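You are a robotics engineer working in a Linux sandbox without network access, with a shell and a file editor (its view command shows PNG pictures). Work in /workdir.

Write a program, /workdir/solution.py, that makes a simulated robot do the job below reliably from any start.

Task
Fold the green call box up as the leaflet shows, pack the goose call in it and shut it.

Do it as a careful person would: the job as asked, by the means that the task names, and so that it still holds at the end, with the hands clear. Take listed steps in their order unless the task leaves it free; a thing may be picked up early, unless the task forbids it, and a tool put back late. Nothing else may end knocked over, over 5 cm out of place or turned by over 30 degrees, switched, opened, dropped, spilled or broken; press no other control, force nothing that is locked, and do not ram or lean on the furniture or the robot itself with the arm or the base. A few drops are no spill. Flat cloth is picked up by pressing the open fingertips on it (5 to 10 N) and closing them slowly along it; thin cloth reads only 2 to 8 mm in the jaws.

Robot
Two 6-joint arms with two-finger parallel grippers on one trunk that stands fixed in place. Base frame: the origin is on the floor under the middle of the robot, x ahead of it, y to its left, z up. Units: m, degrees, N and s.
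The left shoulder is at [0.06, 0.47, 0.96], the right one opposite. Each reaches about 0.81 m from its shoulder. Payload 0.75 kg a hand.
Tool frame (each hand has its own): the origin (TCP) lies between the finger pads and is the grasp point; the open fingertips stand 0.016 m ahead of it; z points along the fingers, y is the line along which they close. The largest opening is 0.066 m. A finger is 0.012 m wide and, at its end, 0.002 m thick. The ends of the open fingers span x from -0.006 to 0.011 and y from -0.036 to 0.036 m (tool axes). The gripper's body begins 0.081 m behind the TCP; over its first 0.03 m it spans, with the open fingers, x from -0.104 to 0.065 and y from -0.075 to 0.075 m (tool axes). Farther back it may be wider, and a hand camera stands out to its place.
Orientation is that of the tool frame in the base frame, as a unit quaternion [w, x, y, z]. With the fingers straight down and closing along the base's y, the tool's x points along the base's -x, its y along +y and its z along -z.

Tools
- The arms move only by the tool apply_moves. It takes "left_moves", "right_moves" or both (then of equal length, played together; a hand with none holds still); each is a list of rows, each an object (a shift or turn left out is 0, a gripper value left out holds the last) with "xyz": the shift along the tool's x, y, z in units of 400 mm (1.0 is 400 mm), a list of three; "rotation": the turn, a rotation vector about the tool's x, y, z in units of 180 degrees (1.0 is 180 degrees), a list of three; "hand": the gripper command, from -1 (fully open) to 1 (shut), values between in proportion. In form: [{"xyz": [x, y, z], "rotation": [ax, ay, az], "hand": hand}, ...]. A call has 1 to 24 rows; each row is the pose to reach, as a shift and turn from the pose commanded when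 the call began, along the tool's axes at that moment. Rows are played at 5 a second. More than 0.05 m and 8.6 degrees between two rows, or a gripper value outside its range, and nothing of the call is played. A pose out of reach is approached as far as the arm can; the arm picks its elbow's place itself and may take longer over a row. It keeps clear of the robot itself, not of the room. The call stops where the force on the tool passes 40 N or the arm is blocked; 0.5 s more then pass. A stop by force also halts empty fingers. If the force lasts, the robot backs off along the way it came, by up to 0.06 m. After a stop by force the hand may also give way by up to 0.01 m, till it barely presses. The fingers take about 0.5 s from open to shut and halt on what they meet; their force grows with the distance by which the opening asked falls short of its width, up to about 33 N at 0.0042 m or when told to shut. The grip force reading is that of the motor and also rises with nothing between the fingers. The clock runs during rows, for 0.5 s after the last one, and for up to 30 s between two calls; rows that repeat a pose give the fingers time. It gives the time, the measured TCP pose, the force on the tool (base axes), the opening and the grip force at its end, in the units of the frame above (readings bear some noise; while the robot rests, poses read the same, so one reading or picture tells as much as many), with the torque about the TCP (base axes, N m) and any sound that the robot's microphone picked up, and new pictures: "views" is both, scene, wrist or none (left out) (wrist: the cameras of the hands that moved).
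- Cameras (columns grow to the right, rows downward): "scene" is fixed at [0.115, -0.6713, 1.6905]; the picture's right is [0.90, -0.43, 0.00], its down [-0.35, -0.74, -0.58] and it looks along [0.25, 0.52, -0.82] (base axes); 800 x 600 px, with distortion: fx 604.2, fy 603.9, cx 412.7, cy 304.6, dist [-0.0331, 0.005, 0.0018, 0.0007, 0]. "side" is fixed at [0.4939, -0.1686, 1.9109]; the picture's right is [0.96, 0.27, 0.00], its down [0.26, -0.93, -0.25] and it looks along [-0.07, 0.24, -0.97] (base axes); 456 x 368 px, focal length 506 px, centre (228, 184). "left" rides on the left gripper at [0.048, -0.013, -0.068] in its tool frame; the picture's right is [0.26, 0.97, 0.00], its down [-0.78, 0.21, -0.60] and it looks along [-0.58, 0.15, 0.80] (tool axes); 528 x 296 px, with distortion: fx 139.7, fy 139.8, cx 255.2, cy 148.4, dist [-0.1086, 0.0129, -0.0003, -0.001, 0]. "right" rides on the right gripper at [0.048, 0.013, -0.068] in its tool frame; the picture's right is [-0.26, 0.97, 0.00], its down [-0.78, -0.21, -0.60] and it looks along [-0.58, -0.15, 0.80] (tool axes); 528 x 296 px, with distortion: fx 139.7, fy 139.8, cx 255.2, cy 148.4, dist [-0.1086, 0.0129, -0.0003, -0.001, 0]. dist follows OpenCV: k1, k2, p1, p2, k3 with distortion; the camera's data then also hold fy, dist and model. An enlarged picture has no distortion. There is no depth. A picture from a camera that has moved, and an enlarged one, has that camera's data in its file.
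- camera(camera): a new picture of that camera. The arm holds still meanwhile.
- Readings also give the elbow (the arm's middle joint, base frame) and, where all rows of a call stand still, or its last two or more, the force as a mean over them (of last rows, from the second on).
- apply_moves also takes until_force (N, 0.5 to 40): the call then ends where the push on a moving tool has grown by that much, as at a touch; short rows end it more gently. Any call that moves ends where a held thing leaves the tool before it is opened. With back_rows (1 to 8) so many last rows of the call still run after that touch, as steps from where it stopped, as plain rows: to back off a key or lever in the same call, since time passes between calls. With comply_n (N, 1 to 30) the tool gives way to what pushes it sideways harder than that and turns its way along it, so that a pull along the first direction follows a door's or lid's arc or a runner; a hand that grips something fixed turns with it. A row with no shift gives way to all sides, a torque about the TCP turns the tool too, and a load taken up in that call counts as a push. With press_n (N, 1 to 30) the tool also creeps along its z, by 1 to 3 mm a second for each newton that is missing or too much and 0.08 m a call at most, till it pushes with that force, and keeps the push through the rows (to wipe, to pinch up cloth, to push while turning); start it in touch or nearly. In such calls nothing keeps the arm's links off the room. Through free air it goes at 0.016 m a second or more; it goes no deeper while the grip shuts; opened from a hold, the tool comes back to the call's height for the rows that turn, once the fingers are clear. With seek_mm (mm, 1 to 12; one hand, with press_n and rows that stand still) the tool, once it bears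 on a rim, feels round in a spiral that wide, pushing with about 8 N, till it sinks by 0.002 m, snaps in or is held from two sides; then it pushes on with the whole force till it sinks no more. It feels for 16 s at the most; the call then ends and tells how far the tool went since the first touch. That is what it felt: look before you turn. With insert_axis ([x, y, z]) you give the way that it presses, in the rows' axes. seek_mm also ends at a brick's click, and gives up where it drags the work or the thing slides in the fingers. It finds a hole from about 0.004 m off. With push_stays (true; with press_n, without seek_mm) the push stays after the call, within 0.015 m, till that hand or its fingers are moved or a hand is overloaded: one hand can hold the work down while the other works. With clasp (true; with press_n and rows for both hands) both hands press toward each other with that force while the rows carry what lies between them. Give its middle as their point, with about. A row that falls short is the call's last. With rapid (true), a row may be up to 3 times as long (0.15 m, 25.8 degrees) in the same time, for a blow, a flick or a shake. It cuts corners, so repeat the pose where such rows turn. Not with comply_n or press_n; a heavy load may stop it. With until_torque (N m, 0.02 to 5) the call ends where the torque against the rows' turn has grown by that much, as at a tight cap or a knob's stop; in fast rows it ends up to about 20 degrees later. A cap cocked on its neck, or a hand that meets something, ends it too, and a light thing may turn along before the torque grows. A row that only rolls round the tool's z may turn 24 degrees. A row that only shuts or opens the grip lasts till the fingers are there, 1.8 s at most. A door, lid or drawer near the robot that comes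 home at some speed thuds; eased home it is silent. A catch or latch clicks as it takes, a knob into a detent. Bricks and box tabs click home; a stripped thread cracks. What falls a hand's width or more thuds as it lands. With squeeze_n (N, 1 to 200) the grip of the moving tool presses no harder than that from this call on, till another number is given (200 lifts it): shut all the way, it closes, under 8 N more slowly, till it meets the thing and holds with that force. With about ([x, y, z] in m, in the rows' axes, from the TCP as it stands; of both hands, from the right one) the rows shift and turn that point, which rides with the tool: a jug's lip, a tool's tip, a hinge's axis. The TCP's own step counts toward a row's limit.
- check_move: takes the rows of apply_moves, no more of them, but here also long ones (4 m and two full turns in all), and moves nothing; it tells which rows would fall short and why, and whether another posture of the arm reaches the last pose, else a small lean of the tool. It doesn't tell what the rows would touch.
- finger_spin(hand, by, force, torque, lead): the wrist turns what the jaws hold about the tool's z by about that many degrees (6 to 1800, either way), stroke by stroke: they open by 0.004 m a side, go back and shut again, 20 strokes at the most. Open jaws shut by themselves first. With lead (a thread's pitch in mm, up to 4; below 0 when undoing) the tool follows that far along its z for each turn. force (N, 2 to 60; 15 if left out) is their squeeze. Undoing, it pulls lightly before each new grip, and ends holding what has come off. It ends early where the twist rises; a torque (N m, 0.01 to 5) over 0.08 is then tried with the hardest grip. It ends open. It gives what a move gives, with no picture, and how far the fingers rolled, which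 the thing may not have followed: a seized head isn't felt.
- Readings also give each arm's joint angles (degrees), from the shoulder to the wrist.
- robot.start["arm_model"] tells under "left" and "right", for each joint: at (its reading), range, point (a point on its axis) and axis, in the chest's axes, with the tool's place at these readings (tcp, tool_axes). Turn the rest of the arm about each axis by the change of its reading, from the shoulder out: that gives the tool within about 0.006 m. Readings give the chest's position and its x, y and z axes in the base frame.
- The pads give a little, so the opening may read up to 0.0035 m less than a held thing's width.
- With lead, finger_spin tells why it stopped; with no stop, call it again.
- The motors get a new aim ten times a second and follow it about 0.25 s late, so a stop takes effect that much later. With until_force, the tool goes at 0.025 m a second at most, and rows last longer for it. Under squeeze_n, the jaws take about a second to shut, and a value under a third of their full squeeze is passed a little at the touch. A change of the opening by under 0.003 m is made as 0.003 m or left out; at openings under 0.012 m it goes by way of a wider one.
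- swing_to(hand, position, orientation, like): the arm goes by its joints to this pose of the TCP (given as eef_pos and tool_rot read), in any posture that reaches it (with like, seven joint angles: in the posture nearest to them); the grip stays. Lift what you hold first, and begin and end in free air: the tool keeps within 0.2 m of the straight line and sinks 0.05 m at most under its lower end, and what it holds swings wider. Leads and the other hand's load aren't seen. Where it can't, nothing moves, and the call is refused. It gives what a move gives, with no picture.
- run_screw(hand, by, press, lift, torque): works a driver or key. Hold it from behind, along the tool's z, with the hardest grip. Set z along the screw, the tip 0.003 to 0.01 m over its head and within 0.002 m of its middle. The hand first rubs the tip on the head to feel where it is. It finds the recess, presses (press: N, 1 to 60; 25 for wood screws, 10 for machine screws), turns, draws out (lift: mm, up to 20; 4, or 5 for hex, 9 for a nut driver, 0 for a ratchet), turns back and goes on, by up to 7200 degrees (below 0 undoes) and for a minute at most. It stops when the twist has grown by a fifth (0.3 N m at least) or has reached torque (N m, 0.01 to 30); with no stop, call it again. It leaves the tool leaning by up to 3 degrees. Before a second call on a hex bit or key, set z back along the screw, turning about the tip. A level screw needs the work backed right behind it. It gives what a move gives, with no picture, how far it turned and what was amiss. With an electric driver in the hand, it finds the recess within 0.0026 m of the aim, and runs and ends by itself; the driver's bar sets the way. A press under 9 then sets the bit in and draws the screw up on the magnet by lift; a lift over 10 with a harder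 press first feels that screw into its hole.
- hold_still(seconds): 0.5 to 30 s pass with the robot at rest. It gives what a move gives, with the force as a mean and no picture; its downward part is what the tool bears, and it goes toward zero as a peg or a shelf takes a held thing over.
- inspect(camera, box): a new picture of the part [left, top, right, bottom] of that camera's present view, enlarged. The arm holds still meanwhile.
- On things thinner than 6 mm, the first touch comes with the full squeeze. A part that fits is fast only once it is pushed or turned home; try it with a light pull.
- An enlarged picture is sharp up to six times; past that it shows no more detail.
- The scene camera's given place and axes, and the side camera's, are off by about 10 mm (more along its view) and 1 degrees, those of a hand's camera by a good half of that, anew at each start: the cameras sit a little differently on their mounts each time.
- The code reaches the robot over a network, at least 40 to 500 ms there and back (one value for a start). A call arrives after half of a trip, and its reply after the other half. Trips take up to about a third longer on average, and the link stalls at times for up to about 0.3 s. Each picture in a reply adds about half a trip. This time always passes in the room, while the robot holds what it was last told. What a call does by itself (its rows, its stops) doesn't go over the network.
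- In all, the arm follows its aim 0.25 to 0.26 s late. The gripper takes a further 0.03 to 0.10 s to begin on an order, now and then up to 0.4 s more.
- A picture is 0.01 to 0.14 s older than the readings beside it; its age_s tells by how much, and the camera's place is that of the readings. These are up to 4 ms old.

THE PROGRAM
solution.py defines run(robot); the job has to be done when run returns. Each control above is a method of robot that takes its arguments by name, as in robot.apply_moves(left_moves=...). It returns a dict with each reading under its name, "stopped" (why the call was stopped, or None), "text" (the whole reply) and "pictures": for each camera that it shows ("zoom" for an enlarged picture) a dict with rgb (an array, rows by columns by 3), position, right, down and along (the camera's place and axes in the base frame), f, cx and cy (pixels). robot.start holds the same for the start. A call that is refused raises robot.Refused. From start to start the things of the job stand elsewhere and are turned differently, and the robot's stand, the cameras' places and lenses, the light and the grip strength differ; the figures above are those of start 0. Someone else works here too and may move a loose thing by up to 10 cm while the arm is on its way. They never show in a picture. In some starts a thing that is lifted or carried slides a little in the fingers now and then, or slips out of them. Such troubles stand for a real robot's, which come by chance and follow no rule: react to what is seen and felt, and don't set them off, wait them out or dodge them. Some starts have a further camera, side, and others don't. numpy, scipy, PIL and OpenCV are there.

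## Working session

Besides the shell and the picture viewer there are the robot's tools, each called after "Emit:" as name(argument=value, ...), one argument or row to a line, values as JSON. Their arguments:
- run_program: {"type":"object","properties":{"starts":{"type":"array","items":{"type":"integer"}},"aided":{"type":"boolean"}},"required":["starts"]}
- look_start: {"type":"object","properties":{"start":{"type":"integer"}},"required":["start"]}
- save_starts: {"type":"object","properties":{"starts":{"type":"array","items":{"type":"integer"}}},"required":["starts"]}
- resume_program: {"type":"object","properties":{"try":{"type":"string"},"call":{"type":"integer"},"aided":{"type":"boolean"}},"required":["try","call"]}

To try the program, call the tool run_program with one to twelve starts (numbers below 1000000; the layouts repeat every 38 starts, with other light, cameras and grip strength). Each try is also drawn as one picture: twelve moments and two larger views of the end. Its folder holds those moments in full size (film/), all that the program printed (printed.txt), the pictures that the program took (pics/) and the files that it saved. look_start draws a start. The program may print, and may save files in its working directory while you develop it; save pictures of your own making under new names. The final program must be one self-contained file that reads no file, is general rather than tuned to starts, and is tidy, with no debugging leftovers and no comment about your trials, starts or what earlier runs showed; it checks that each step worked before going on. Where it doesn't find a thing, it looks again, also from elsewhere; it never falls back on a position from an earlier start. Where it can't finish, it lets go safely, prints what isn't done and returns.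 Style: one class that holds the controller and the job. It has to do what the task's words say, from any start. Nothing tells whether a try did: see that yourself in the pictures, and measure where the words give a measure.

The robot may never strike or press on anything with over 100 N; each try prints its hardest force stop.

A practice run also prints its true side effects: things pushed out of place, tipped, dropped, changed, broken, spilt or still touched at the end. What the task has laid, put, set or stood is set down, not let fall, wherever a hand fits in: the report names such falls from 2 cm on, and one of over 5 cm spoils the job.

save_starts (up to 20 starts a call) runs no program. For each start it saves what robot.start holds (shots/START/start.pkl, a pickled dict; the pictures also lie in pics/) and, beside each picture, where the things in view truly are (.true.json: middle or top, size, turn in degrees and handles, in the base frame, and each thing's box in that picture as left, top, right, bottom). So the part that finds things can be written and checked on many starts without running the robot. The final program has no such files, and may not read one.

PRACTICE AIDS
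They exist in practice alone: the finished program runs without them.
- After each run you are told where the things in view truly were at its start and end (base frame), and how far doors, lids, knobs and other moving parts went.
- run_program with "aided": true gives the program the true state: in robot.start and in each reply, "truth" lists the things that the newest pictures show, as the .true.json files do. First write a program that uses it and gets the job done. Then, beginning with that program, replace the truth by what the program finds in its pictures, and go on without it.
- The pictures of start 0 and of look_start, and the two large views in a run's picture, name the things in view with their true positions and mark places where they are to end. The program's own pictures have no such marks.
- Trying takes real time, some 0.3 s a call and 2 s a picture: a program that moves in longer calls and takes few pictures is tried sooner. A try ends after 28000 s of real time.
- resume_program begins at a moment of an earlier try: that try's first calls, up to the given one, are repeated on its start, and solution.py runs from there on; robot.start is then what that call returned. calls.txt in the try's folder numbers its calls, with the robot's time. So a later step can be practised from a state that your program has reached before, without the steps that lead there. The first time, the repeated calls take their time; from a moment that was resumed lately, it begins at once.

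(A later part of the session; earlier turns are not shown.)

Emit:
run_program(
  starts=[72,73,74,75,76,77,78,79],
  aided=true,
)

```text
start 72: the program ran to its end; ended at 597 s after 295 calls; force stops 0; side effects: none; picture: runs/077_start72/film.png
truly, at the start (base frame, m): green call box middle [0.296, 0.015, 0.741], turned -57.0 degrees; goose call middle [0.409, -0.281, 0.756], turned -86.0 degrees; green call box inside top [0.3, 0.017, 0.743], turned -57.0 degrees; green call box back wall middle [0.365, 0.06, 0.741], turned to -0.0 degrees (shut 90.0, open 0.0); green call box lid middle [0.433, 0.104, 0.741], turned to -0.0 degrees (shut 90.0, open 0.0); green call box left back ear middle [0.3, 0.157, 0.741], turned to 0.0 degrees (shut 90.0, open 0.0); green call box right inner wall middle [0.403, -0.149, 0.741], turned to -0.0 degrees (shut 90.0, open 0.0); green call box right wall top middle [0.385, -0.122, 0.741], turned to -0.0 degrees (shut 90.0, open 0.0); green call box left outer wall middle [0.226, 0.123, 0.741], turned to -0.0 degrees (shut 90.0, open 0.0); green call box right front ear middle [0.293, -0.127, 0.741], turned to -0.0 degrees (shut 90.0, open 0.0); green call box right back ear middle [0.428, -0.04, 0.741], turned to 0.0 degrees (shut 90.0, open 0.0); green call box right outer wall middle [0.367, -0.093, 0.741], turned to -0.0 degrees (shut 90.0, open 0.0); green call box left lid wing middle [0.373, 0.195, 0.741], turned to 0.0 degrees (shut 90.0, open 0.0); green call box front wall middle [0.228, -0.03, 0.741], turned to 0.0 degrees (shut 90.0, open 0.0); green call box right lid wing middle [0.492, 0.012, 0.741], turned to 0.0 degrees (shut 90.0, open 0.0); green call box left wall top middle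 [0.208, 0.151, 0.741], turned to -0.0 degrees (shut 90.0, open 0.0)
truly, at the end (base frame, m): green call box middle [0.42, -0.07, 0.741], turned -46.0 degrees; goose call middle [0.578, -0.266, 0.756], turned -89.0 degrees; green call box inside top [0.423, -0.068, 0.743], turned -46.0 degrees; green call box tuck flap middle [0.444, -0.048, 0.917], turned to 60.1 degrees (shut 90.0, open 0.0); green call box right wall top middle [0.486, -0.139, 0.802], turned to 93.1 degrees (shut 90.0, open 0.0); green call box left lid wing middle [0.382, 0.044, 0.853], turned to 6.3 degrees (shut 90.0, open 0.0); green call box front wall middle [0.383, -0.106, 0.772], turned to 90.6 degrees (shut 90.0, open 0.0); green call box right lid wing middle [0.534, -0.113, 0.852], turned to 0.2 degrees (shut 90.0, open 0.0); green call box right inner wall middle [0.483, -0.137, 0.772], turned to 86.3 degrees (shut 90.0, open 0.0); green call box right outer wall middle [0.488, -0.142, 0.772], turned to 89.6 degrees (shut 90.0, open 0.0); green call box lid middle [0.459, -0.034, 0.852], turned to -3.1 degrees (shut 90.0, open 0.0); green call box left wall top middle [0.355, -0.002, 0.802], turned to 93.5 degrees (shut 90.0, open 0.0); green call box back wall middle [0.457, -0.035, 0.772], turned to 90.4 degrees (shut 90.0, open 0.0); green call box left inner wall middle [0.357, -0.004, 0.772], turned to 85.8 degrees (shut 90.0, open 0.0); green call box left outer wall middle [0.352, 0.001, 0.772], turned to 89.6 degrees (shut 90.0, open 0.0); leaflet middle [0.671, 0.107, 0.873], turned -95.0 degrees
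truly, parts that move: green call box back wall turns from 90 (shut) to 0 (open) degrees: -0 at the start, -0.3 to 148.7 on the way, 90.4 at the end; green call box lid turns from 90 (shut) to 0 (open) degrees: -0 at the start, -63.7 to 54.9 on the way, -3.1 at the end; green call box left back ear turns from 90 (shut) to 0 (open) degrees: 0 at the start, -30.1 to 162.2 on the way, 89.6 at the end; green call box right inner wall turns from 90 (shut) to 0 (open) degrees: -0 at the start, -0.1 to 108.3 on the way, 86.3 at the end; green call box right wall top turns from 90 (shut) to 0 (open) degrees: -0 at the start, -0.1 to 98.8 on the way, 93.1 at the end; green call box left outer wall turns from 90 (shut) to 0 (open) degrees: -0 at the start, -0 to 90.8 on the way, 89.6 at the end; green call box right front ear turns from 90 (shut) to 0 (open) degrees: -0 at the start, -27.8 to 172 on the way, 89.8 at the end; green call box right back ear turns from 90 (shut) to 0 (open) degrees: 0 at the start, -30.1 to 165.3 on the way, 89.8 at the end

start 73: the program ran to its end; ended at 693 s after 316 calls; force stops 0; side effects: none; picture: runs/077_start73/film.png
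truly, at the start (base frame, m): green call box middle [0.382, 0.051, 0.741], turned -66.0 degrees; goose call middle [0.388, -0.218, 0.756], turned 138.0 degrees; green call box inside top [0.386, 0.053, 0.743], turned -66.0 degrees; green call box left outer wall middle [0.331, 0.169, 0.741], turned to -0.0 degrees (shut 90.0, open 0.0); green call box left front ear middle [0.262, 0.127, 0.741], turned to -0.0 degrees (shut 90.0, open 0.0); green call box left wall top middle [0.317, 0.2, 0.741], turned to -0.0 degrees (shut 90.0, open 0.0); green call box front wall middle [0.307, 0.018, 0.741], turned to 0.0 degrees (shut 90.0, open 0.0); green call box left back ear middle [0.409, 0.191, 0.741], turned to 0.0 degrees (shut 90.0, open 0.0); green call box back wall middle [0.458, 0.084, 0.741], turned to -0.0 degrees (shut 90.0, open 0.0); green call box left inner wall middle [0.304, 0.231, 0.741], turned to -0.0 degrees (shut 90.0, open 0.0); green call box right front ear middle [0.355, -0.089, 0.741], turned to -0.0 degrees (shut 90.0, open 0.0); green call box left lid wing middle [0.488, 0.216, 0.741], turned to 0.0 degrees (shut 90.0, open 0.0); green call box lid middle [0.531, 0.116, 0.741], turned to -0.0 degrees (shut 90.0, open 0.0); green call box right outer wall middle [0.434, -0.067, 0.741], turned to -0.0 degrees (shut 90.0, open 0.0); green call box right wall top middle [0.447, -0.098, 0.741], turned to -0.0 degrees (shut 90.0, open 0.0); green call box right inner wall middle [0.46, -0.129, 0.741], turned to -0.0 degrees (shut 90.0, open 0.0)
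truly, at the end (base frame, m): green call box middle [0.449, -0.201, 0.741], turned 6.0 degrees; goose call middle [0.572, -0.204, 0.756], turned 88.0 degrees; green call box inside top [0.449, -0.197, 0.743], turned 6.0 degrees; green call box left wall top middle [0.354, -0.211, 0.802], turned to 93.0 degrees (shut 90.0, open 0.0); green call box tuck flap middle [0.446, -0.171, 0.915], turned to 62.9 degrees (shut 90.0, open 0.0); green call box left lid wing middle [0.335, -0.162, 0.853], turned to 5.9 degrees (shut 90.0, open 0.0); green call box left outer wall middle [0.351, -0.211, 0.772], turned to 89.6 degrees (shut 90.0, open 0.0); green call box front wall middle [0.454, -0.252, 0.772], turned to 90.6 degrees (shut 90.0, open 0.0); green call box lid middle [0.444, -0.148, 0.852], turned to -1.6 degrees (shut 90.0, open 0.0); green call box back wall middle [0.444, -0.15, 0.772], turned to 90.2 degrees (shut 90.0, open 0.0); green call box right wall top middle [0.544, -0.191, 0.802], turned to 94.0 degrees (shut 90.0, open 0.0); green call box right inner wall middle [0.54, -0.192, 0.772], turned to 85.3 degrees (shut 90.0, open 0.0); green call box right outer wall middle [0.547, -0.191, 0.772], turned to 89.6 degrees (shut 90.0, open 0.0); green call box right lid wing middle [0.553, -0.137, 0.852], turned to 0.1 degrees (shut 90.0, open 0.0)
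truly, parts that move: green call box left outer wall turns from 90 (shut) to 0 (open) degrees: -0 at the start, -0 to 90.8 on the way, 89.6 at the end; green call box left front ear turns from 90 (shut) to 0 (open) degrees: -0 at the start, -27.8 to 172 on the way, 89.8 at the end; green call box left wall top turns from 90 (shut) to 0 (open) degrees: -0 at the start, -0.2 to 97.8 on the way, 93 at the end; green call box front wall turns from 90 (shut) to 0 (open) degrees: 0 at the start, 0 to 148.4 on the way, 90.6 at the end; green call box left back ear turns from 90 (shut) to 0 (open) degrees: 0 at the start, -38.7 to 164.8 on the way, 89.7 at the end; green call box back wall turns from 90 (shut) to 0 (open) degrees: -0 at the start, -0.4 to 150.7 on the way, 90.2 at the end; green call box left inner wall turns from 90 (shut) to 0 (open) degrees: -0 at the start, -0.1 to 110 on the way, 86.4 at the end; green call box right front ear turns from 90 (shut) to 0 (open) degrees: -0 at the start, -27.8 to 172 on the way, 89.8 at the end
Not done: fold the left wing, fold the right wing, pack the call, shut the lid (the box is not to be seen in a shape that is known).

start 74: the program ran to its end; ended at 727 s after 342 calls; force stops 0; side effects: none; picture: runs/077_start74/film.png
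truly, at the start (base frame, m): green call box middle [0.306, 0.215, 0.741], turned -85.0 degrees; goose call middle [0.458, 0.012, 0.756], turned 174.0 degrees; green call box inside top [0.31, 0.215, 0.743], turned -85.0 degrees; green call box right inner wall middle [0.324, 0.02, 0.741], turned to -0.0 degrees (shut 90.0, open 0.0); green call box right wall top middle [0.321, 0.053, 0.741], turned to -0.0 degrees (shut 90.0, open 0.0); green call box right outer wall middle [0.318, 0.086, 0.741], turned to -0.0 degrees (shut 90.0, open 0.0); green call box right front ear middle [0.236, 0.091, 0.741], turned to -0.0 degrees (shut 90.0, open 0.0); green call box right back ear middle [0.397, 0.105, 0.741], turned to 0.0 degrees (shut 90.0, open 0.0); green call box front wall middle [0.225, 0.208, 0.741], turned to 0.0 degrees (shut 90.0, open 0.0); green call box right lid wing middle [0.478, 0.121, 0.741], turned to 0.0 degrees (shut 90.0, open 0.0); green call box back wall middle [0.388, 0.222, 0.741], turned to -0.0 degrees (shut 90.0, open 0.0); green call box left outer wall middle [0.295, 0.343, 0.741], turned to -0.0 degrees (shut 90.0, open 0.0); green call box left wall top middle [0.292, 0.377, 0.741], turned to -0.0 degrees (shut 90.0, open 0.0); green call box left inner wall middle [0.289, 0.41, 0.741], turned to -0.0 degrees (shut 90.0, open 0.0); green call box left back ear middle [0.376, 0.339, 0.741], turned to 0.0 degrees (shut 90.0, open 0.0); green call box left front ear middle [0.216, 0.325, 0.741], turned to -0.0 degrees (shut 90.0, open 0.0)
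truly, at the end (base frame, m): green call box middle [0.393, 0.016, 0.741], turned -102.0 degrees; goose call middle [0.586, -0.276, 0.756], turned 90.0 degrees; green call box inside top [0.396, 0.015, 0.743], turned -102.0 degrees; green call box right lid wing middle [0.42, -0.101, 0.853], turned to 8.4 degrees (shut 90.0, open 0.0); green call box right wall top middle [0.373, -0.078, 0.802], turned to 92.8 degrees (shut 90.0, open 0.0); green call box left lid wing middle [0.464, 0.112, 0.853], turned to 6.0 degrees (shut 90.0, open 0.0); green call box left wall top middle [0.412, 0.109, 0.802], turned to 93.1 degrees (shut 90.0, open 0.0); green call box right outer wall middle [0.373, -0.081, 0.772], turned to 89.6 degrees (shut 90.0, open 0.0); green call box right inner wall middle [0.374, -0.074, 0.773], turned to 86.5 degrees (shut 90.0, open 0.0); green call box left outer wall middle [0.412, 0.112, 0.772], turned to 89.6 degrees (shut 90.0, open 0.0); green call box left inner wall middle [0.411, 0.105, 0.772], turned to 86.2 degrees (shut 90.0, open 0.0); green call box tuck flap middle [0.424, 0.009, 0.916], turned to 60.6 degrees (shut 90.0, open 0.0); green call box lid middle [0.445, 0.005, 0.852], turned to -3.1 degrees (shut 90.0, open 0.0); green call box front wall middle [0.342, 0.026, 0.772], turned to 90.8 degrees (shut 90.0, open 0.0); green call box back wall middle [0.443, 0.005, 0.772], turned to 90.5 degrees (shut 90.0, open 0.0); leaflet middle [0.726, 0.252, 0.873], turned -83.0 degrees
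truly, parts that move: green call box right inner wall turns from 90 (shut) to 0 (open) degrees: -0 at the start, -0 to 106.4 on the way, 86.5 at the end; green call box right wall top turns from 90 (shut) to 0 (open) degrees: -0 at the start, -0.2 to 98.7 on the way, 92.8 at the end; green call box right outer wall turns from 90 (shut) to 0 (open) degrees: -0 at the start, -0 to 90.6 on the way, 89.6 at the end; green call box right front ear turns from 90 (shut) to 0 (open) degrees: -0 at the start, -26.7 to 172 on the way, 89.9 at the end; green call box right back ear turns from 90 (shut) to 0 (open) degrees: 0 at the start, -27.8 to 160.9 on the way, 89.8 at the end; green call box front wall turns from 90 (shut) to 0 (open) degrees: 0 at the start, 0 to 147.6 on the way, 90.8 at the end; green call box right lid wing turns from 90 (shut) to 0 (open) degrees: 0 at the start, -7.1 to 10.5 on the way, 8.4 at the end; green call box back wall turns from 90 (shut) to 0 (open) degrees: -0 at the start, -0.5 to 147.9 on the way, 90.5 at the end

start 75: the program ran to its end; ended at 635 s after 316 calls; force stops 0; side effects: none; picture: runs/077_start75/film.png
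truly, at the start (base frame, m): green call box middle [0.259, 0.116, 0.741], turned -57.0 degrees; goose call middle [0.42, -0.083, 0.756], turned 38.0 degrees; green call box inside top [0.262, 0.118, 0.743], turned -57.0 degrees; green call box lid middle [0.395, 0.205, 0.741], turned to -0.0 degrees (shut 90.0, open 0.0); green call box back wall middle [0.328, 0.161, 0.741], turned to -0.0 degrees (shut 90.0, open 0.0); green call box left lid wing middle [0.335, 0.296, 0.741], turned to 0.0 degrees (shut 90.0, open 0.0); green call box right front ear middle [0.256, -0.027, 0.741], turned to -0.0 degrees (shut 90.0, open 0.0); green call box left back ear middle [0.262, 0.258, 0.741], turned to 0.0 degrees (shut 90.0, open 0.0); green call box tuck flap middle [0.459, 0.247, 0.741], turned to -0.0 degrees (shut 90.0, open 0.0); green call box right wall top middle [0.348, -0.021, 0.741], turned to -0.0 degrees (shut 90.0, open 0.0); green call box right outer wall middle [0.33, 0.008, 0.741], turned to -0.0 degrees (shut 90.0, open 0.0); green call box right inner wall middle [0.366, -0.048, 0.741], turned to -0.0 degrees (shut 90.0, open 0.0); green call box right lid wing middle [0.455, 0.113, 0.741], turned to 0.0 degrees (shut 90.0, open 0.0); green call box right back ear middle [0.391, 0.061, 0.741], turned to 0.0 degrees (shut 90.0, open 0.0); green call box left outer wall middle [0.188, 0.223, 0.741], turned to -0.0 degrees (shut 90.0, open 0.0); green call box front wall middle [0.191, 0.071, 0.741], turned to 0.0 degrees (shut 90.0, open 0.0)
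truly, at the end (base frame, m): green call box middle [0.452, -0.198, 0.741], turned 12.0 degrees; goose call middle [0.575, -0.282, 0.756], turned 89.0 degrees; green call box inside top [0.451, -0.194, 0.743], turned 12.0 degrees; green call box left wall top middle [0.359, -0.217, 0.802], turned to 93.1 degrees (shut 90.0, open 0.0); green call box left lid wing middle [0.336, -0.174, 0.852], turned to 7.8 degrees (shut 90.0, open 0.0); green call box tuck flap middle [0.447, -0.174, 0.914], turned to 62.1 degrees (shut 90.0, open 0.0); green call box left outer wall middle [0.355, -0.217, 0.772], turned to 89.6 degrees (shut 90.0, open 0.0); green call box left inner wall middle [0.362, -0.216, 0.772], turned to 86.3 degrees (shut 90.0, open 0.0); green call box front wall middle [0.462, -0.248, 0.772], turned to 90.6 degrees (shut 90.0, open 0.0); green call box lid middle [0.442, -0.149, 0.852], turned to 0.9 degrees (shut 90.0, open 0.0); green call box back wall middle [0.442, -0.147, 0.772], turned to 90.6 degrees (shut 90.0, open 0.0); green call box right wall top middle [0.545, -0.179, 0.802], turned to 93.3 degrees (shut 90.0, open 0.0); leaflet middle [0.654, 0.333, 0.873], turned -80.0 degrees; green call box right outer wall middle [0.548, -0.178, 0.772], turned to 89.6 degrees (shut 90.0, open 0.0); green call box right lid wing middle [0.549, -0.127, 0.852], turned to 0.2 degrees (shut 90.0, open 0.0)
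truly, parts that move: green call box lid turns from 90 (shut) to 0 (open) degrees: -0 at the start, -63.2 to 56.1 on the way, 0.9 at the end; green call box back wall turns from 90 (shut) to 0 (open) degrees: -0 at the start, -0.4 to 150.2 on the way, 90.6 at the end; green call box left lid wing turns from 90 (shut) to 0 (open) degrees: 0 at the start, 0 to 21.4 on the way, 7.8 at the end; green call box right front ear turns from 90 (shut) to 0 (open) degrees: -0 at the start, -28.9 to 172 on the way, 89.8 at the end; green call box left back ear turns from 90 (shut) to 0 (open) degrees: 0 at the start, -36.8 to 164 on the way, 89.4 at the end; green call box tuck flap turns from 90 (shut) to 0 (open) degrees: -0 at the start, -0.6 to 126.4 on the way, 62.1 at the end; green call box right wall top turns from 90 (shut) to 0 (open) degrees: -0 at the start, -0.1 to 98.6 on the way, 93.3 at the end; green call box right outer wall turns from 90 (shut) to 0 (open) degrees: -0 at the start, -0 to 90.7 on the way, 89.6 at the end
Not done: fold the left wing, fold the right wing, pack the call, shut the lid (the box is not to be seen in a shape that is known).

start 76: the program ran to its end; ended at 662 s after 310 calls; force stops 0; side effects: none; picture: runs/077_start76/film.png
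truly, at the start (base frame, m): green call box middle [0.377, 0.205, 0.741], turned -53.0 degrees; goose call middle [0.513, -0.082, 0.756], turned -123.0 degrees; green call box inside top [0.38, 0.208, 0.743], turned -53.0 degrees; green call box left back ear middle [0.371, 0.348, 0.741], turned to 0.0 degrees (shut 90.0, open 0.0); green call box left outer wall middle [0.3, 0.309, 0.741], turned to -0.0 degrees (shut 90.0, open 0.0); green call box left wall top middle [0.28, 0.336, 0.741], turned to -0.0 degrees (shut 90.0, open 0.0); green call box left inner wall middle [0.26, 0.363, 0.741], turned to -0.0 degrees (shut 90.0, open 0.0); green call box left lid wing middle [0.442, 0.39, 0.741], turned to 0.0 degrees (shut 90.0, open 0.0); green call box back wall middle [0.443, 0.254, 0.741], turned to -0.0 degrees (shut 90.0, open 0.0); green call box left front ear middle [0.242, 0.252, 0.741], turned to -0.0 degrees (shut 90.0, open 0.0); green call box lid middle [0.507, 0.302, 0.741], turned to -0.0 degrees (shut 90.0, open 0.0); green call box right front ear middle [0.382, 0.063, 0.741], turned to -0.0 degrees (shut 90.0, open 0.0); green call box front wall middle [0.311, 0.157, 0.741], turned to 0.0 degrees (shut 90.0, open 0.0); green call box tuck flap middle [0.569, 0.348, 0.741], turned to -0.0 degrees (shut 90.0, open 0.0); green call box right wall top middle [0.474, 0.075, 0.741], turned to -0.0 degrees (shut 90.0, open 0.0); green call box right outer wall middle [0.454, 0.102, 0.741], turned to -0.0 degrees (shut 90.0, open 0.0)
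truly, at the end (base frame, m): green call box middle [0.385, -0.007, 0.741], turned -82.0 degrees; goose call middle [0.577, -0.269, 0.756], turned -90.0 degrees; green call box inside top [0.389, -0.007, 0.743], turned -82.0 degrees; green call box left lid wing middle [0.421, 0.108, 0.853], turned to 6.1 degrees (shut 90.0, open 0.0); green call box right lid wing middle [0.453, -0.108, 0.852], turned to 0.2 degrees (shut 90.0, open 0.0); green call box right wall top middle [0.398, -0.102, 0.802], turned to 94.0 degrees (shut 90.0, open 0.0); green call box left wall top middle [0.372, 0.087, 0.802], turned to 93.5 degrees (shut 90.0, open 0.0); green call box right outer wall middle [0.399, -0.105, 0.772], turned to 89.6 degrees (shut 90.0, open 0.0); green call box right inner wall middle [0.398, -0.098, 0.772], turned to 85.3 degrees (shut 90.0, open 0.0); green call box left outer wall middle [0.371, 0.09, 0.772], turned to 89.6 degrees (shut 90.0, open 0.0); green call box left inner wall middle [0.372, 0.083, 0.772], turned to 85.8 degrees (shut 90.0, open 0.0); green call box right back ear middle [0.427, -0.098, 0.77], turned to 89.5 degrees (shut 90.0, open 0.0); green call box tuck flap middle [0.419, -0.003, 0.917], turned to 58.6 degrees (shut 90.0, open 0.0); green call box lid middle [0.438, 0.0, 0.852], turned to -3.4 degrees (shut 90.0, open 0.0); green call box front wall middle [0.334, -0.015, 0.772], turned to 90.6 degrees (shut 90.0, open 0.0); green call box back wall middle [0.436, 0.0, 0.772], turned to 90.4 degrees (shut 90.0, open 0.0)
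truly, parts that move: green call box left back ear turns from 90 (shut) to 0 (open) degrees: 0 at the start, -28.6 to 161 on the way, 89.6 at the end; green call box left outer wall turns from 90 (shut) to 0 (open) degrees: -0 at the start, -0 to 90.8 on the way, 89.6 at the end; green call box left wall top turns from 90 (shut) to 0 (open) degrees: -0 at the start, -0.1 to 97.5 on the way, 93.5 at the end; green call box left inner wall turns from 90 (shut) to 0 (open) degrees: -0 at the start, -0.1 to 107.6 on the way, 85.8 at the end; green call box left lid wing turns from 90 (shut) to 0 (open) degrees: 0 at the start, 0 to 18.1 on the way, 6.1 at the end; green call box back wall turns from 90 (shut) to 0 (open) degrees: -0 at the start, -0.4 to 148.4 on the way, 90.4 at the end; green call box left front ear turns from 90 (shut) to 0 (open) degrees: -0 at the start, -34.7 to 172 on the way, 89.7 at the end; green call box lid turns from 90 (shut) to 0 (open) degrees: -0 at the start, -62.7 to 59.6 on the way, -3.4 at the end

start 77: the program ran to its end; ended at 624 s after 335 calls; force stops 2, the hardest at 40 N; side effects: none; picture: runs/077_start77/film.png
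truly, at the start (base frame, m): green call box middle [0.288, 0.068, 0.741], turned -96.0 degrees; goose call middle [0.491, -0.181, 0.756], turned -64.0 degrees; green call box inside top [0.292, 0.067, 0.743], turned -96.0 degrees; green call box back wall middle [0.37, 0.059, 0.741], turned to -0.0 degrees (shut 90.0, open 0.0); green call box left back ear middle [0.38, 0.176, 0.741], turned to 0.0 degrees (shut 90.0, open 0.0); green call box left outer wall middle [0.301, 0.196, 0.741], turned to -0.0 degrees (shut 90.0, open 0.0); green call box right back ear middle [0.357, -0.057, 0.741], turned to 0.0 degrees (shut 90.0, open 0.0); green call box left wall top middle [0.305, 0.23, 0.741], turned to -0.0 degrees (shut 90.0, open 0.0); green call box right lid wing middle [0.439, -0.057, 0.741], turned to 0.0 degrees (shut 90.0, open 0.0); green call box right inner wall middle [0.269, -0.127, 0.741], turned to -0.0 degrees (shut 90.0, open 0.0); green call box front wall middle [0.207, 0.076, 0.741], turned to 0.0 degrees (shut 90.0, open 0.0); green call box right wall top middle [0.272, -0.094, 0.741], turned to -0.0 degrees (shut 90.0, open 0.0); green call box lid middle [0.45, 0.051, 0.741], turned to -0.0 degrees (shut 90.0, open 0.0); green call box left front ear middle [0.22, 0.193, 0.741], turned to -0.0 degrees (shut 90.0, open 0.0); green call box left lid wing middle [0.461, 0.16, 0.741], turned to 0.0 degrees (shut 90.0, open 0.0); green call box left inner wall middle [0.308, 0.263, 0.741], turned to -0.0 degrees (shut 90.0, open 0.0)
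truly, at the end (base frame, m): green call box middle [0.442, -0.196, 0.741], turned -5.0 degrees; goose call middle [0.577, -0.274, 0.756], turned -90.0 degrees; green call box inside top [0.443, -0.192, 0.743], turned -5.0 degrees; green call box tuck flap middle [0.445, -0.163, 0.916], turned to 61.4 degrees (shut 90.0, open 0.0); green call box left wall top middle [0.347, -0.188, 0.802], turned to 92.9 degrees (shut 90.0, open 0.0); green call box front wall middle [0.438, -0.247, 0.772], turned to 90.6 degrees (shut 90.0, open 0.0); green call box left lid wing middle [0.338, -0.136, 0.853], turned to 6.5 degrees (shut 90.0, open 0.0); green call box left outer wall middle [0.344, -0.187, 0.772], turned to 89.6 degrees (shut 90.0, open 0.0); green call box lid middle [0.447, -0.142, 0.852], turned to -2.8 degrees (shut 90.0, open 0.0); green call box right wall top middle [0.537, -0.204, 0.802], turned to 93.6 degrees (shut 90.0, open 0.0); green call box back wall middle [0.447, -0.144, 0.772], turned to 90.3 degrees (shut 90.0, open 0.0); green call box right inner wall middle [0.533, -0.203, 0.772], turned to 85.7 degrees (shut 90.0, open 0.0); green call box right lid wing middle [0.556, -0.152, 0.852], turned to 0.2 degrees (shut 90.0, open 0.0)
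truly, parts that move: green call box back wall turns from 90 (shut) to 0 (open) degrees: -0 at the start, -0.4 to 149.4 on the way, 90.3 at the end; green call box left back ear turns from 90 (shut) to 0 (open) degrees: 0 at the start, -33.2 to 161.4 on the way, 89.4 at the end; green call box left outer wall turns from 90 (shut) to 0 (open) degrees: -0 at the start, -0 to 90.8 on the way, 89.6 at the end; green call box right back ear turns from 90 (shut) to 0 (open) degrees: 0 at the start, -33.2 to 162.6 on the way, 90 at the end; green call box left wall top turns from 90 (shut) to 0 (open) degrees: -0 at the start, -0.1 to 98 on the way, 92.9 at the end; green call box right lid wing turns from 90 (shut) to 0 (open) degrees: 0 at the start, 0 to 0.3 on the way, 0.2 at the end; green call box right inner wall turns from 90 (shut) to 0 (open) degrees: -0 at the start, -0.1 to 104.9 on the way, 85.7 at the end; green call box front wall turns from 90 (shut) to 0 (open) degrees: 0 at the start, 0 to 147.5 on the way, 90.6 at the end
Not done: fold the left wing, fold the right wing, pack the call, shut the lid (the box is not to be seen in a shape that is known).

start 78: the program ran to its end; ended at 665 s after 323 calls; force stops 1, the hardest at 40 N; side effects: none; picture: runs/077_start78/film.png
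truly, at the start (base frame, m): green call box middle [0.263, 0.156, 0.741], turned -91.0 degrees; goose call middle [0.381, -0.222, 0.756], turned -96.0 degrees; green call box inside top [0.267, 0.156, 0.743], turned -91.0 degrees; green call box left back ear middle [0.346, 0.272, 0.741], turned to 0.0 degrees (shut 90.0, open 0.0); green call box left lid wing middle [0.427, 0.262, 0.741], turned to 0.0 degrees (shut 90.0, open 0.0); green call box back wall middle [0.345, 0.154, 0.741], turned to -0.0 degrees (shut 90.0, open 0.0); green call box lid middle [0.425, 0.153, 0.741], turned to -0.0 degrees (shut 90.0, open 0.0); green call box left outer wall middle [0.265, 0.285, 0.741], turned to -0.0 degrees (shut 90.0, open 0.0); green call box right inner wall middle [0.26, -0.04, 0.741], turned to -0.0 degrees (shut 90.0, open 0.0); green call box right wall top middle [0.26, -0.007, 0.741], turned to -0.0 degrees (shut 90.0, open 0.0); green call box left wall top middle [0.266, 0.319, 0.741], turned to -0.0 degrees (shut 90.0, open 0.0); green call box right outer wall middle [0.261, 0.027, 0.741], turned to -0.0 degrees (shut 90.0, open 0.0); green call box left inner wall middle [0.266, 0.352, 0.741], turned to -0.0 degrees (shut 90.0, open 0.0); green call box tuck flap middle [0.502, 0.152, 0.741], turned to -0.0 degrees (shut 90.0, open 0.0); green call box right back ear middle [0.342, 0.037, 0.741], turned to 0.0 degrees (shut 90.0, open 0.0); green call box right front ear middle [0.181, 0.04, 0.741], turned to -0.0 degrees (shut 90.0, open 0.0)
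truly, at the end (base frame, m): green call box middle [0.381, -0.147, 0.741], turned 38.0 degrees; goose call middle [0.578, -0.274, 0.756], turned -89.0 degrees; green call box inside top [0.378, -0.144, 0.743], turned 38.0 degrees; green call box tuck flap middle [0.364, -0.126, 0.916], turned to 60.4 degrees (shut 90.0, open 0.0); green call box lid middle [0.349, -0.107, 0.852], turned to -0.6 degrees (shut 90.0, open 0.0); green call box left lid wing middle [0.264, -0.176, 0.852], turned to 6.4 degrees (shut 90.0, open 0.0); green call box left wall top middle [0.305, -0.206, 0.802], turned to 92.9 degrees (shut 90.0, open 0.0); green call box front wall middle [0.412, -0.188, 0.772], turned to 90.6 degrees (shut 90.0, open 0.0); green call box right lid wing middle [0.436, -0.04, 0.853], turned to 0.1 degrees (shut 90.0, open 0.0); green call box left inner wall middle [0.308, -0.203, 0.773], turned to 86.5 degrees (shut 90.0, open 0.0); green call box left outer wall middle [0.303, -0.208, 0.772], turned to 89.6 degrees (shut 90.0, open 0.0); green call box right wall top middle [0.456, -0.089, 0.802], turned to 93.9 degrees (shut 90.0, open 0.0); green call box back wall middle [0.349, -0.107, 0.772], turned to 90.5 degrees (shut 90.0, open 0.0); green call box right inner wall middle [0.453, -0.092, 0.772], turned to 85.4 degrees (shut 90.0, open 0.0); green call box right outer wall middle [0.459, -0.087, 0.772], turned to 89.6 degrees (shut 90.0, open 0.0); leaflet middle [0.69, 0.152, 0.873], turned -86.0 degrees
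truly, parts that move: green call box left back ear turns from 90 (shut) to 0 (open) degrees: 0 at the start, -34.8 to 161.4 on the way, 89.8 at the end; green call box left lid wing turns from 90 (shut) to 0 (open) degrees: 0 at the start, 0 to 18.6 on the way, 6.4 at the end; green call box back wall turns from 90 (shut) to 0 (open) degrees: -0 at the start, -0.4 to 149.7 on the way, 90.5 at the end; green call box lid turns from 90 (shut) to 0 (open) degrees: -0 at the start, -64.1 to 57.1 on the way, -0.6 at the end; green call box left outer wall turns from 90 (shut) to 0 (open) degrees: -0 at the start, -0 to 90.8 on the way, 89.6 at the end; green call box right inner wall turns from 90 (shut) to 0 (open) degrees: -0 at the start, -0 to 108 on the way, 85.4 at the end; green call box right wall top turns from 90 (shut) to 0 (open) degrees: -0 at the start, -0.2 to 98.6 on the way, 93.9 at the end; green call box left wall top turns from 90 (shut) to 0 (open) degrees: -0 at the start, -0.2 to 98.2 on the way, 92.9 at the end

start 79: the program ran to its end; ended at 641 s after 316 calls; force stops 0; side effects: none; picture: runs/077_start79/film.png
truly, at the start (base frame, m): green call box middle [0.311, 0.081, 0.742], turned -67.0 degrees; goose call middle [0.415, -0.133, 0.757], turned 36.0 degrees; green call box inside top [0.315, 0.083, 0.743], turned -67.0 degrees; green call box back wall middle [0.387, 0.114, 0.741], turned to 0.0 degrees (shut 90.0, open 0.0); green call box left back ear middle [0.339, 0.221, 0.741], turned to 0.0 degrees (shut 90.0, open 0.0); green call box left outer wall middle [0.26, 0.2, 0.742], turned to -0.0 degrees (shut 90.0, open 0.0); green call box left wall top middle [0.247, 0.231, 0.742], turned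 to -0.0 degrees (shut 90.0, open 0.0); green call box front wall middle [0.236, 0.049, 0.742], turned to -0.0 degrees (shut 90.0, open 0.0); green call box left front ear middle [0.191, 0.157, 0.742], turned to -0.0 degrees (shut 90.0, open 0.0); green call box lid middle [0.461, 0.146, 0.741], turned to -0.0 degrees (shut 90.0, open 0.0); green call box left lid wing middle [0.417, 0.246, 0.741], turned to 0.0 degrees (shut 90.0, open 0.0); green call box left inner wall middle [0.234, 0.261, 0.742], turned to -0.0 degrees (shut 90.0, open 0.0); green call box right back ear middle [0.432, 0.005, 0.741], turned to 0.0 degrees (shut 90.0, open 0.0); green call box right front ear middle [0.284, -0.058, 0.742], turned to -0.0 degrees (shut 90.0, open 0.0); green call box right outer wall middle [0.362, -0.037, 0.742], turned to -0.0 degrees (shut 90.0, open 0.0); green call box right wall top middle [0.376, -0.068, 0.741], turned to -0.0 degrees (shut 90.0, open 0.0)
truly, at the end (base frame, m): green call box middle [0.443, -0.207, 0.741], turned -28.0 degrees; goose call middle [0.581, -0.272, 0.756], turned 88.0 degrees; green call box inside top [0.445, -0.203, 0.743], turned -28.0 degrees; green call box tuck flap middle [0.457, -0.179, 0.916], turned to 61.2 degrees (shut 90.0, open 0.0); green call box front wall middle [0.419, -0.252, 0.772], turned to 90.6 degrees (shut 90.0, open 0.0); green call box left wall top middle [0.358, -0.163, 0.802], turned to 92.8 degrees (shut 90.0, open 0.0); green call box lid middle [0.467, -0.16, 0.852], turned to -2.3 degrees (shut 90.0, open 0.0); green call box right wall top middle [0.527, -0.251, 0.802], turned to 93.5 degrees (shut 90.0, open 0.0); green call box left inner wall middle [0.362, -0.165, 0.773], turned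 to 86.6 degrees (shut 90.0, open 0.0); green call box left outer wall middle [0.355, -0.161, 0.772], turned to 89.6 degrees (shut 90.0, open 0.0); green call box left lid wing middle [0.369, -0.112, 0.853], turned to 5.7 degrees (shut 90.0, open 0.0); green call box right inner wall middle [0.524, -0.249, 0.772], turned to 85.8 degrees (shut 90.0, open 0.0); green call box right outer wall middle [0.53, -0.253, 0.772], turned to 89.6 degrees (shut 90.0, open 0.0); green call box right lid wing middle [0.564, -0.211, 0.852], turned to 0.1 degrees (shut 90.0, open 0.0); green call box back wall middle [0.467, -0.162, 0.772], turned to 90.3 degrees (shut 90.0, open 0.0)
truly, parts that move: green call box back wall turns from 90 (shut) to 0 (open) degrees: 0 at the start, -0.5 to 147.7 on the way, 90.3 at the end; green call box left back ear turns from 90 (shut) to 0 (open) degrees: 0 at the start, -27.8 to 164.1 on the way, 89.5 at the end; green call box left outer wall turns from 90 (shut) to 0 (open) degrees: -0 at the start, -0 to 90.8 on the way, 89.6 at the end; green call box left wall top turns from 90 (shut) to 0 (open) degrees: -0 at the start, -0.1 to 94.2 on the way, 92.8 at the end; green call box front wall turns from 90 (shut) to 0 (open) degrees: -0 at the start, -0 to 149.1 on the way, 90.6 at the end; green call box left front ear turns from 90 (shut) to 0 (open) degrees: -0 at the start, -30.7 to 172 on the way, 89.5 at the end; green call box lid turns from 90 (shut) to 0 (open) degrees: -0 at the start, -64 to 57.1 on the way, -2.3 at the end; green call box left lid wing turns from 90 (shut) to 0 (open) degrees: 0 at the start, 0 to 16.8 on the way, 5.7 at the end
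Not done: fold the left wing, fold the right wing, pack the call, shut the lid (the box is not to be seen in a shape that is known).
```

```bash
cd /workdir; for n in 72 76; do echo $n; sed -n '/== sideR/,$p' runs/077_start$n/out.txt | cut -c1-210 | head -48; done
```

```text
72
== sideR call 246 t=494
#247 L[17 384 206] e[2 0 2] R[-52 39 101] e[-0 -1 1] |
#248 R[-54 40 31] e[-2 -0 -2] g1.8 | Lid=-1 Rt=93 box=(395,2,742,11)
#249 R[-51 42 31] e[0 2 -2] g1.8 F[1 1 23] | box=(355,16,741,0)
#250 L[26 33 250] e[0 -2 2] | box=(355,16,742,0)
#251 L[50 35 192] e[1 -0 2] g1.8 F[-11 12 1] | B=90 Lid=2 T=-1
#252 L[116 34 165] e[2 -1 6] g2.1 F[12 -12 4] | B=87 Lid=-39 T=55 box=(355,16,741,0)
#253 L[115 38 119] e[2 3 -6] g1.8 | B=89 Lid=-64 T=127 box=(354,18,741,1)
#254 L[81 36 173] e[0 1 1] g1.8 | B=90 Lid=-28 T=69 box=(355,18,742,1)
#255 L[79 36 173] e[-1 1 1] | T=65
#256 L[42 36 215] e[-1 1 -1] |
#257 L[-21 362 205] e[-1 0 1] |
#258 R[-51 39 101] e[1 -1 1] | box=(355,18,741,1)
#259 L[5 226 199] e[-1 0 -0] R[6 226 201] e[-0 0 1] |
  look 0.87 [2.0 -1.7 -0.5] {}
== flap call 263 t=527
#264 L[-15 364 207] e[1 0 3] R[-52 15 100] e[-0 -0 0] |
#265 R[-54 15 31] e[-2 0 -2] g1.8 | Li=86 box=(351,18,741,0)
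#266 R[-53 16 31] e[-2 1 -2] g1.8 F[-4 9 19] | box=(353,18,741,0)
#267 L[92 173 95] e[1 1 -1] |
#268 L[91 120 95] e[-0 -1 -1] | box=(353,18,742,0)
#269 L[50 105 119] e[2 1 0] F[13 -0 -10] | B=91 F=91 Lw=17 Lid=-10 T=64 box=(353,19,744,0,2)
#270 L[52 79 119] e[6 5 -0] | Lw=16 Lid=-1 box=(353,19,743,0,2)
#271 L[69 56 110] e[4 2 -0] | Lw=10 Lid=-7
#272 |
#273 L[42 171 121] e[0 1 -1] | Lw=5 Lid=-12 box=(352,19,742,0,1)
#274 R[-51 14 102] e[0 -1 2] | box=(352,19,741,0)
#275 L[3 184 222] e[0 1 -1] R[5 245 199] e[1 0 -1] | B=90 Lid=-16 T=62
  look 0.79 [2.6 -2.5 0.4] {}
FAILED-wingL
== failedwingL call 279 t=561
#280 L[-13 330 207] e[1 -0 3] R[-52 15 102] e[-0 -0 2] | Lid=-11 T=74 box=(347,41,741,-1)
#281 R[-54 15 32] e[-3 0 -1] g1.8 | F=90 Lid=-13 T=70 box=(348,42,742,0)
#282 R[-55 16 32] e[-3 1 -1] g1.8 F[-3 6 20] | box=(351,43,742,0)
#283 L[83 172 102] e[-0 -0 -1] |
#284 L[83 120 102] e[-0 -1 -1] |
#285 L[37 105 118] e[1 0 2] | B=91 F=91 Lw=16 Lid=13 T=69 box=(351,43,743,0,2)
#286 L[44 81 118] e[10 7 1] | Lid=14
#287 L[58 57 111] e[4 3 -0] | Lw=8 Lid=11 box=(351,43,742,0,1)
#288 |
#289 L[29 170 117] e[-0 0 -1] | Lw=6 Lid=2 box=(348,46,742,2,1)
#290 R[-50 15 100] e[1 -0 0] | Lid=-1 T=63 box=(360,-3,774,-4,18)
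#291 L[-10 185 222] e[-0 1 -1] R[-8 244 199] e[0 -0 -1] | B=90 Lid=-3 T=60 box=(420,-70,741,44)
  look 0.97 [2.4 -2.4 -0.9] {'left top': (99, 94, 3)}
FAILED-wingL
== failedwingL call 295 t=596
76
== sideR call 261 t=552
#262 L[15 382 205] e[2 -0 1] R[-52 39 100] e[-0 -1 0] |
#263 R[-52 38 32] e[-1 -1 -1] g1.8 | box=(396,4,741,11)
#264 R[-50 42 32] e[2 1 -1] g1.8 F[1 3 21] | box=(357,16,742,0)
#265 L[26 36 249] e[-1 1 -0] |
#266 L[52 36 189] e[1 1 -1] g1.8 | B=90 Lid=2
#267 L[118 35 163] e[3 0 3] g2.0 F[12 -14 3] | B=86 Lid=-38 T=54 box=(357,16,741,0)
#268 L[119 40 119] e[6 4 -6] g1.8 | B=88 Lid=-63 T=126 box=(356,18,741,1)
#269 L[83 38 171] e[2 3 -0] g1.8 | B=90 Li=86 Lid=-28 T=69 box=(357,18,742,1)
#270 L[80 37 171] e[-1 2 -1] | T=65
#271 L[43 36 214] e[-0 1 -2] F[8 -13 -3] |
#272 L[-21 361 204] e[-1 -1 0] |
#273 R[-51 39 101] e[1 -1 1] | box=(357,18,741,1)
#274 L[6 226 199] e[0 -0 -0] R[5 226 201] e[-0 1 1] |
  look 0.86 [1.7 -1.4 -0.0] {'left front ear': (83, 90, 1)}
== flap call 278 t=588
#279 L[-13 365 205] e[2 2 1] R[-52 15 100] e[-1 0 0] |
#280 R[-53 15 32] e[-1 -0 -1] g1.8 | box=(355,18,741,1)
#281 R[-51 17 32] e[0 2 -1] g1.8 F[-2 6 20] | box=(355,19,741,1)
#282 L[90 172 95] e[-2 -0 -0] |
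#283 L[91 122 94] e[-1 1 -1] |
#284 L[49 105 118] e[1 1 0] F[15 -2 -10] | B=91 F=91 Lw=16 Lid=-7 T=64 box=(355,19,744,1,2)
#285 L[52 80 119] e[6 6 -0] | Lw=15 Lid=-1 box=(355,19,743,1,2)
#286 L[69 58 110] e[4 3 -0] | Lw=9 Lid=-7
#287 |
#288 L[42 170 121] e[1 -0 -0] | Lw=5 Lid=-8 box=(355,19,742,1,1)
#289 R[-51 15 101] e[0 -0 1] | Lid=-10 T=61 box=(355,19,741,1)
#290 L[2 185 222] e[1 1 -1] R[3 245 200] e[-1 1 0] | B=90 Lid=-13 T=60
  look 0.88 [1.7 -1.4 -0.1] {'left front ear': (84, 90, 1)}
FAILED-wingL
== failedwingL call 294 t=624
#295 L[-13 329 206] e[1 -1 1] R[-51 15 100] e[0 0 0] F[-8 14 1] | Lid=-8 T=73 box=(353,41,741,1)
#296 R[-52 14 32] e[-1 -1 -1] g1.8 | F=90 Lid=-10 T=69 box=(352,41,742,1)
#297 R[-53 16 32] e[-2 0 -1] g1.8 F[-7 13 20] | box=(353,41,742,1)
#298 L[79 171 103] e[-2 -1 -2] | box=(353,41,741,1)
#299 L[80 121 104] e[-1 -0 -1] | box=(353,41,742,1)
#300 L[35 106 116] e[1 1 1] | B=91 F=91 Lw=16 Lid=14 box=(353,42,743,1,2)
#301 L[43 83 117] e[11 9 1] | Lw=18 box=(353,42,743,1,1)
#302 L[56 58 111] e[3 4 -0] | Lw=8 Lid=13 T=68 box=(353,42,742,1,1)
#303 | Lw=9 box=(353,42,742,1)
#304 L[26 171 117] e[-0 1 -0] | Lw=6 Lid=3 box=(348,46,742,4,1)
#305 R[-51 15 100] e[0 -0 -0] | Lid=-2 T=62 box=(358,-3,773,-5,18)
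#306 L[-12 184 222] e[0 1 -1] R[-11 247 199] e[-0 2 -1] | B=90 Lid=-3 T=59 box=(385,-7,741,8)
  look 0.95 [1.9 -2.1 0.1] {'left front ear': (85, 90, 1)}
FAILED-wingL
== failedwingL call 310 t=660
```

```bash
cd /workdir && sed -n '/def pack_call/,$p' dev/g_lid_076.py; for r in runs/075* runs/076*; do echo $r $(grep -o "FAILED-[a-zA-Z]*" $r/out.txt | tr '\n' ' '); done
```

```text
    def pack_call(self):
        centre = PARK
        for _ in range(8):
            centre, heading = self.find_call(centre)
            if (np.abs(self.in_box_frame(centre)[:2]) < (40, 70)).all():
                self.travel(right=self.tip('right', (-70, 200, 160), aim(0, 20, -20), OPEN))
                return
            heading = 80 + wrap(heading - 80, 180)
            if np.linalg.norm(centre + [0, 0, WRIST] - SHOULDER['right']) > 585:
                centre = self.lay_call(centre, heading)
                continue
            held = self.take_call(centre, heading, 0)
            if held:
                centre = self.put_call_in(*held)
            else:
                self.release_call()
        raise Trouble('the goose call does not stay in the hand')

    def by_lid(self, hand, lid, gap=0, force=0, v=72):
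        """A hand astride the lid, from the side."""
        return self.tip(hand, on_lid(lid, 60 + (v - 72) / 4, 0, v), aim(-90, 68, -lid), gap, push=(0, 0, -force))

    def by_flap(self, hand, flap, gap=0, force=0, radius=28, lid=AJAR):
        """A hand astride the tuck flap."""
        place = on_lid(lid, LID, 0, 25) + radius * along(BACK, 90 + lid + flap)[0]
        return self.tip(hand, place, aim(-90, 15, -lid - flap), gap, push=(0, 0, -force))

    def take_flap(self, hand, place):
        """Pinch the tuck flap, and slide the box by it to a place."""
        flap, lid = self.box['flap'], self.box['lid'] if abs(self.box['lid'] - AJAR) > 12 else AJAR
        self.travel(**{hand: self.by_flap(hand, max(flap, 20), OPEN, radius=90, lid=lid), OTHER[hand]: aside(OTHER[hand])})
        self.move(step=20, **{hand: [self.by_flap(hand, max(flap, 10), OPEN, radius=60, lid=lid)]
                              + [self.by_flap(hand, flap, gap, lid=lid) for gap in (OPEN, 0, 0)]})
        self.expect(place, 0)
        self.move(step=10, turn=3, **{hand: [self.by_flap(hand, flap)]})

    def release_flap(self, hand):
        self.move(**{hand: [self.by_flap(hand, 60, gap) for gap in (0, 0, 44, 44)]})
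        self.move(step=15, **{hand: [self.by_flap(hand, 60, 44, radius=85)]})
        self.travel(**{hand: aside(hand)})
        self.box.update(lid=AJAR, flap=56)

    def bend_flap(self, hand):
        """Pinch the lid past its wing with one hand, while the other bends the flap that it holds past square.

        That hand stops at the level: any further, and its body would hook the front wall.
        """
        def turn(*stages):
            self.move(**{OTHER[hand]: [self.by_flap(OTHER[hand], max(flap, self.box['flap']), lid=lid) for lid, flap in stages],
                         hand: [self.by_lid(hand, lid, force=5) for lid, _ in stages]})

        self.travel(**{hand: self.by_lid(hand, AJAR, OPEN, v=165)})
        self.move(step=20, **{hand: [self.by_lid(hand, AJAR, gap) for gap in (OPEN, 0, 0)]})
        turn((-4, 20), (-6, 40), (-8, 60))
        turn((-10, 80), (-12, 102), (-12, 102))
        turn((-8, 85), (AJAR, 60))
        self.move(step=20, **{hand: [self.by_lid(hand, AJAR, gap) for gap in (0, 50, 50)] + [self.by_lid(hand, AJAR, 50, v=165)]})

    def fold_wing(self, hand):
        """Fold a wing round onto the lid and pinch it there, so that it springs back no further than square.

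        The other hand presses the box down by the middle of the flap: held at an end, the box would swing round.
        """
        def finger(angle, gap, clear, force=0, radius=34):
            inside, out = radius * sind(angle) - clear * cosd(angle), radius * cosd(angle) + clear * sind(angle)
            return self.tip(hand, on_lid(AJAR, 55, inside, 86.9 + out), aim(-90, 68, -AJAR), gap, -1,
                            (-force * cosd(angle), -force * sind(angle), 0))

        flat = self.box['flap'] < 35
        self.take_flap(OTHER[hand], WORK_PLACE if flat else LID_PLACE)
        if flat:
            self.bend_flap(hand)
        self.move(**{OTHER[hand]: [self.by_flap(OTHER[hand], 60, force=8)]})
        self.travel(**{hand: finger(0, 50, 20, radius=85)})
        self.move(step=15, **{hand: [finger(0, 50, 20)]})
        for stages in (((0, 50, 4), (20, 50, 4, 2), (40, 50, 4, 3), (60, 50, 3, 3.5)),
                       ((80, 50, 2, 4), (100, 48, 2, 3), (115, 42, 2)), ((130, 32, 1.5), (147, 23, 1.5), (165, 13, 1.5))):
            self.move(step=10, **{hand: [finger(*stage) for stage in stages]})
        self.wait(6)
        self.box[hand + ' wing'] = 95
        self.move(step=15, **{hand: [finger(140, 40, 3), finger(110, 50, 3), finger(80, 50, 6), finger(30, 50, 10, radius=90)]})
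        self.release_flap(OTHER[hand])

    def wing_folded(self, hand):
        self.look(**{'lid': 15, 'flap': 50, hand + ' wing': 90})
        return self.box['flap'] > 35 and self.box[hand + ' wing'] > 70

    def shut_lid(self):
        """Draw the lid down by its flap, squeeze the two together, lead the flap in and press the lid home."""
        def on_top(lid, flap, back, gap, force=0):
            return self.tip('left', on_flap(lid, flap, 36) + [0, 10, 0], aim(-90, max(12, 18 - lid / 5), back), gap, -1, (0, 0, -force))

        def tent(lid, flap, down_lid):
            span = on_lid(lid, LID - down_lid, -1.5) - on_flap(lid, flap, 36)
            return on_top(lid, flap, -np.degrees(np.arctan2(span[2], span[0])), np.linalg.norm(span), 3)

        def press(lid, back, gap, force):
            return self.tip('left', on_lid(lid, 66, -1.5, 10), aim(-90, 12, back), gap, 1, (0, 0, -force))

        def brace(v, w, force=0):
            return self.laid_across('right', 10, v, w, force, 73)

        self.look(lid=15, flap=25)
        for hand in HANDS:
            if self.box[hand + ' wing'] < 70:
                self.fold_wing(hand)
        if np.linalg.norm(self.origin - LID_PLACE) > 20 or abs(wrap(self.yaw)) > 8:
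            self.take_flap('left', LID_PLACE)
            self.release_flap('left')
        start = on_top(-15, 50, 5, OPEN)
        self.travel(left=start._replace(p=start.p + rz(self.yaw) @ [-25, 30, 35]), right=brace(130, 90))
        self.move(step=20, left=[start], right=[brace(94, 75)])
        self.move(step=3, right=[brace(94, 66, 12)])
        self.steer('left', [on_top(0, 70, 12, 50, 3), tent(15, 80, 16), tent(30, 92, 25), tent(42, 108, 30), tent(52, 116, 30),
                            tent(60, 116, 31), tent(68, 112, 32), press(69, -22, 52, 4), press(75, -10, OPEN, 6),
                            press(84, -6, OPEN, 8), press(93, -3, OPEN, 11)])
        self.box.update(lid=91, flap=88)
        self.move(step=10, right=[brace(94, 66), brace(104, 76), brace(140, 100)])
        self.wait(8)
        self.move(step=10, left=[self.shifted('left', (0, 0, 10)), self.shifted('left', (0, 0, 60))])
        self.travel(**{h: aside(h) for h in HANDS})
        self.wait(20)

    def lid_shut(self):
        self.look(lid=60, **dict.fromkeys(WINGS, 90))
        return self.box['lid'] > 82 and min(map(self.box.get, WINGS)) > 70
runs/075_start55
runs/075_start56
runs/075_start57
runs/075_start58 FAILED-wingR
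runs/075_start59
runs/075_start60
runs/075_start61 FAILED-wings FAILED-wings
runs/075_start62
runs/076_start63 FAILED-packed
runs/076_start64 FAILED-wingR
runs/076_start66 FAILED-shut FAILED-shut
runs/076_start67 FAILED-wingR FAILED-wingR
runs/076_start68 FAILED-shut FAILED-shut
runs/076_start69 FAILED-shut FAILED-shut
runs/076_start70 FAILED-shut FAILED-shut
runs/076_start71 FAILED-shut FAILED-shut
```

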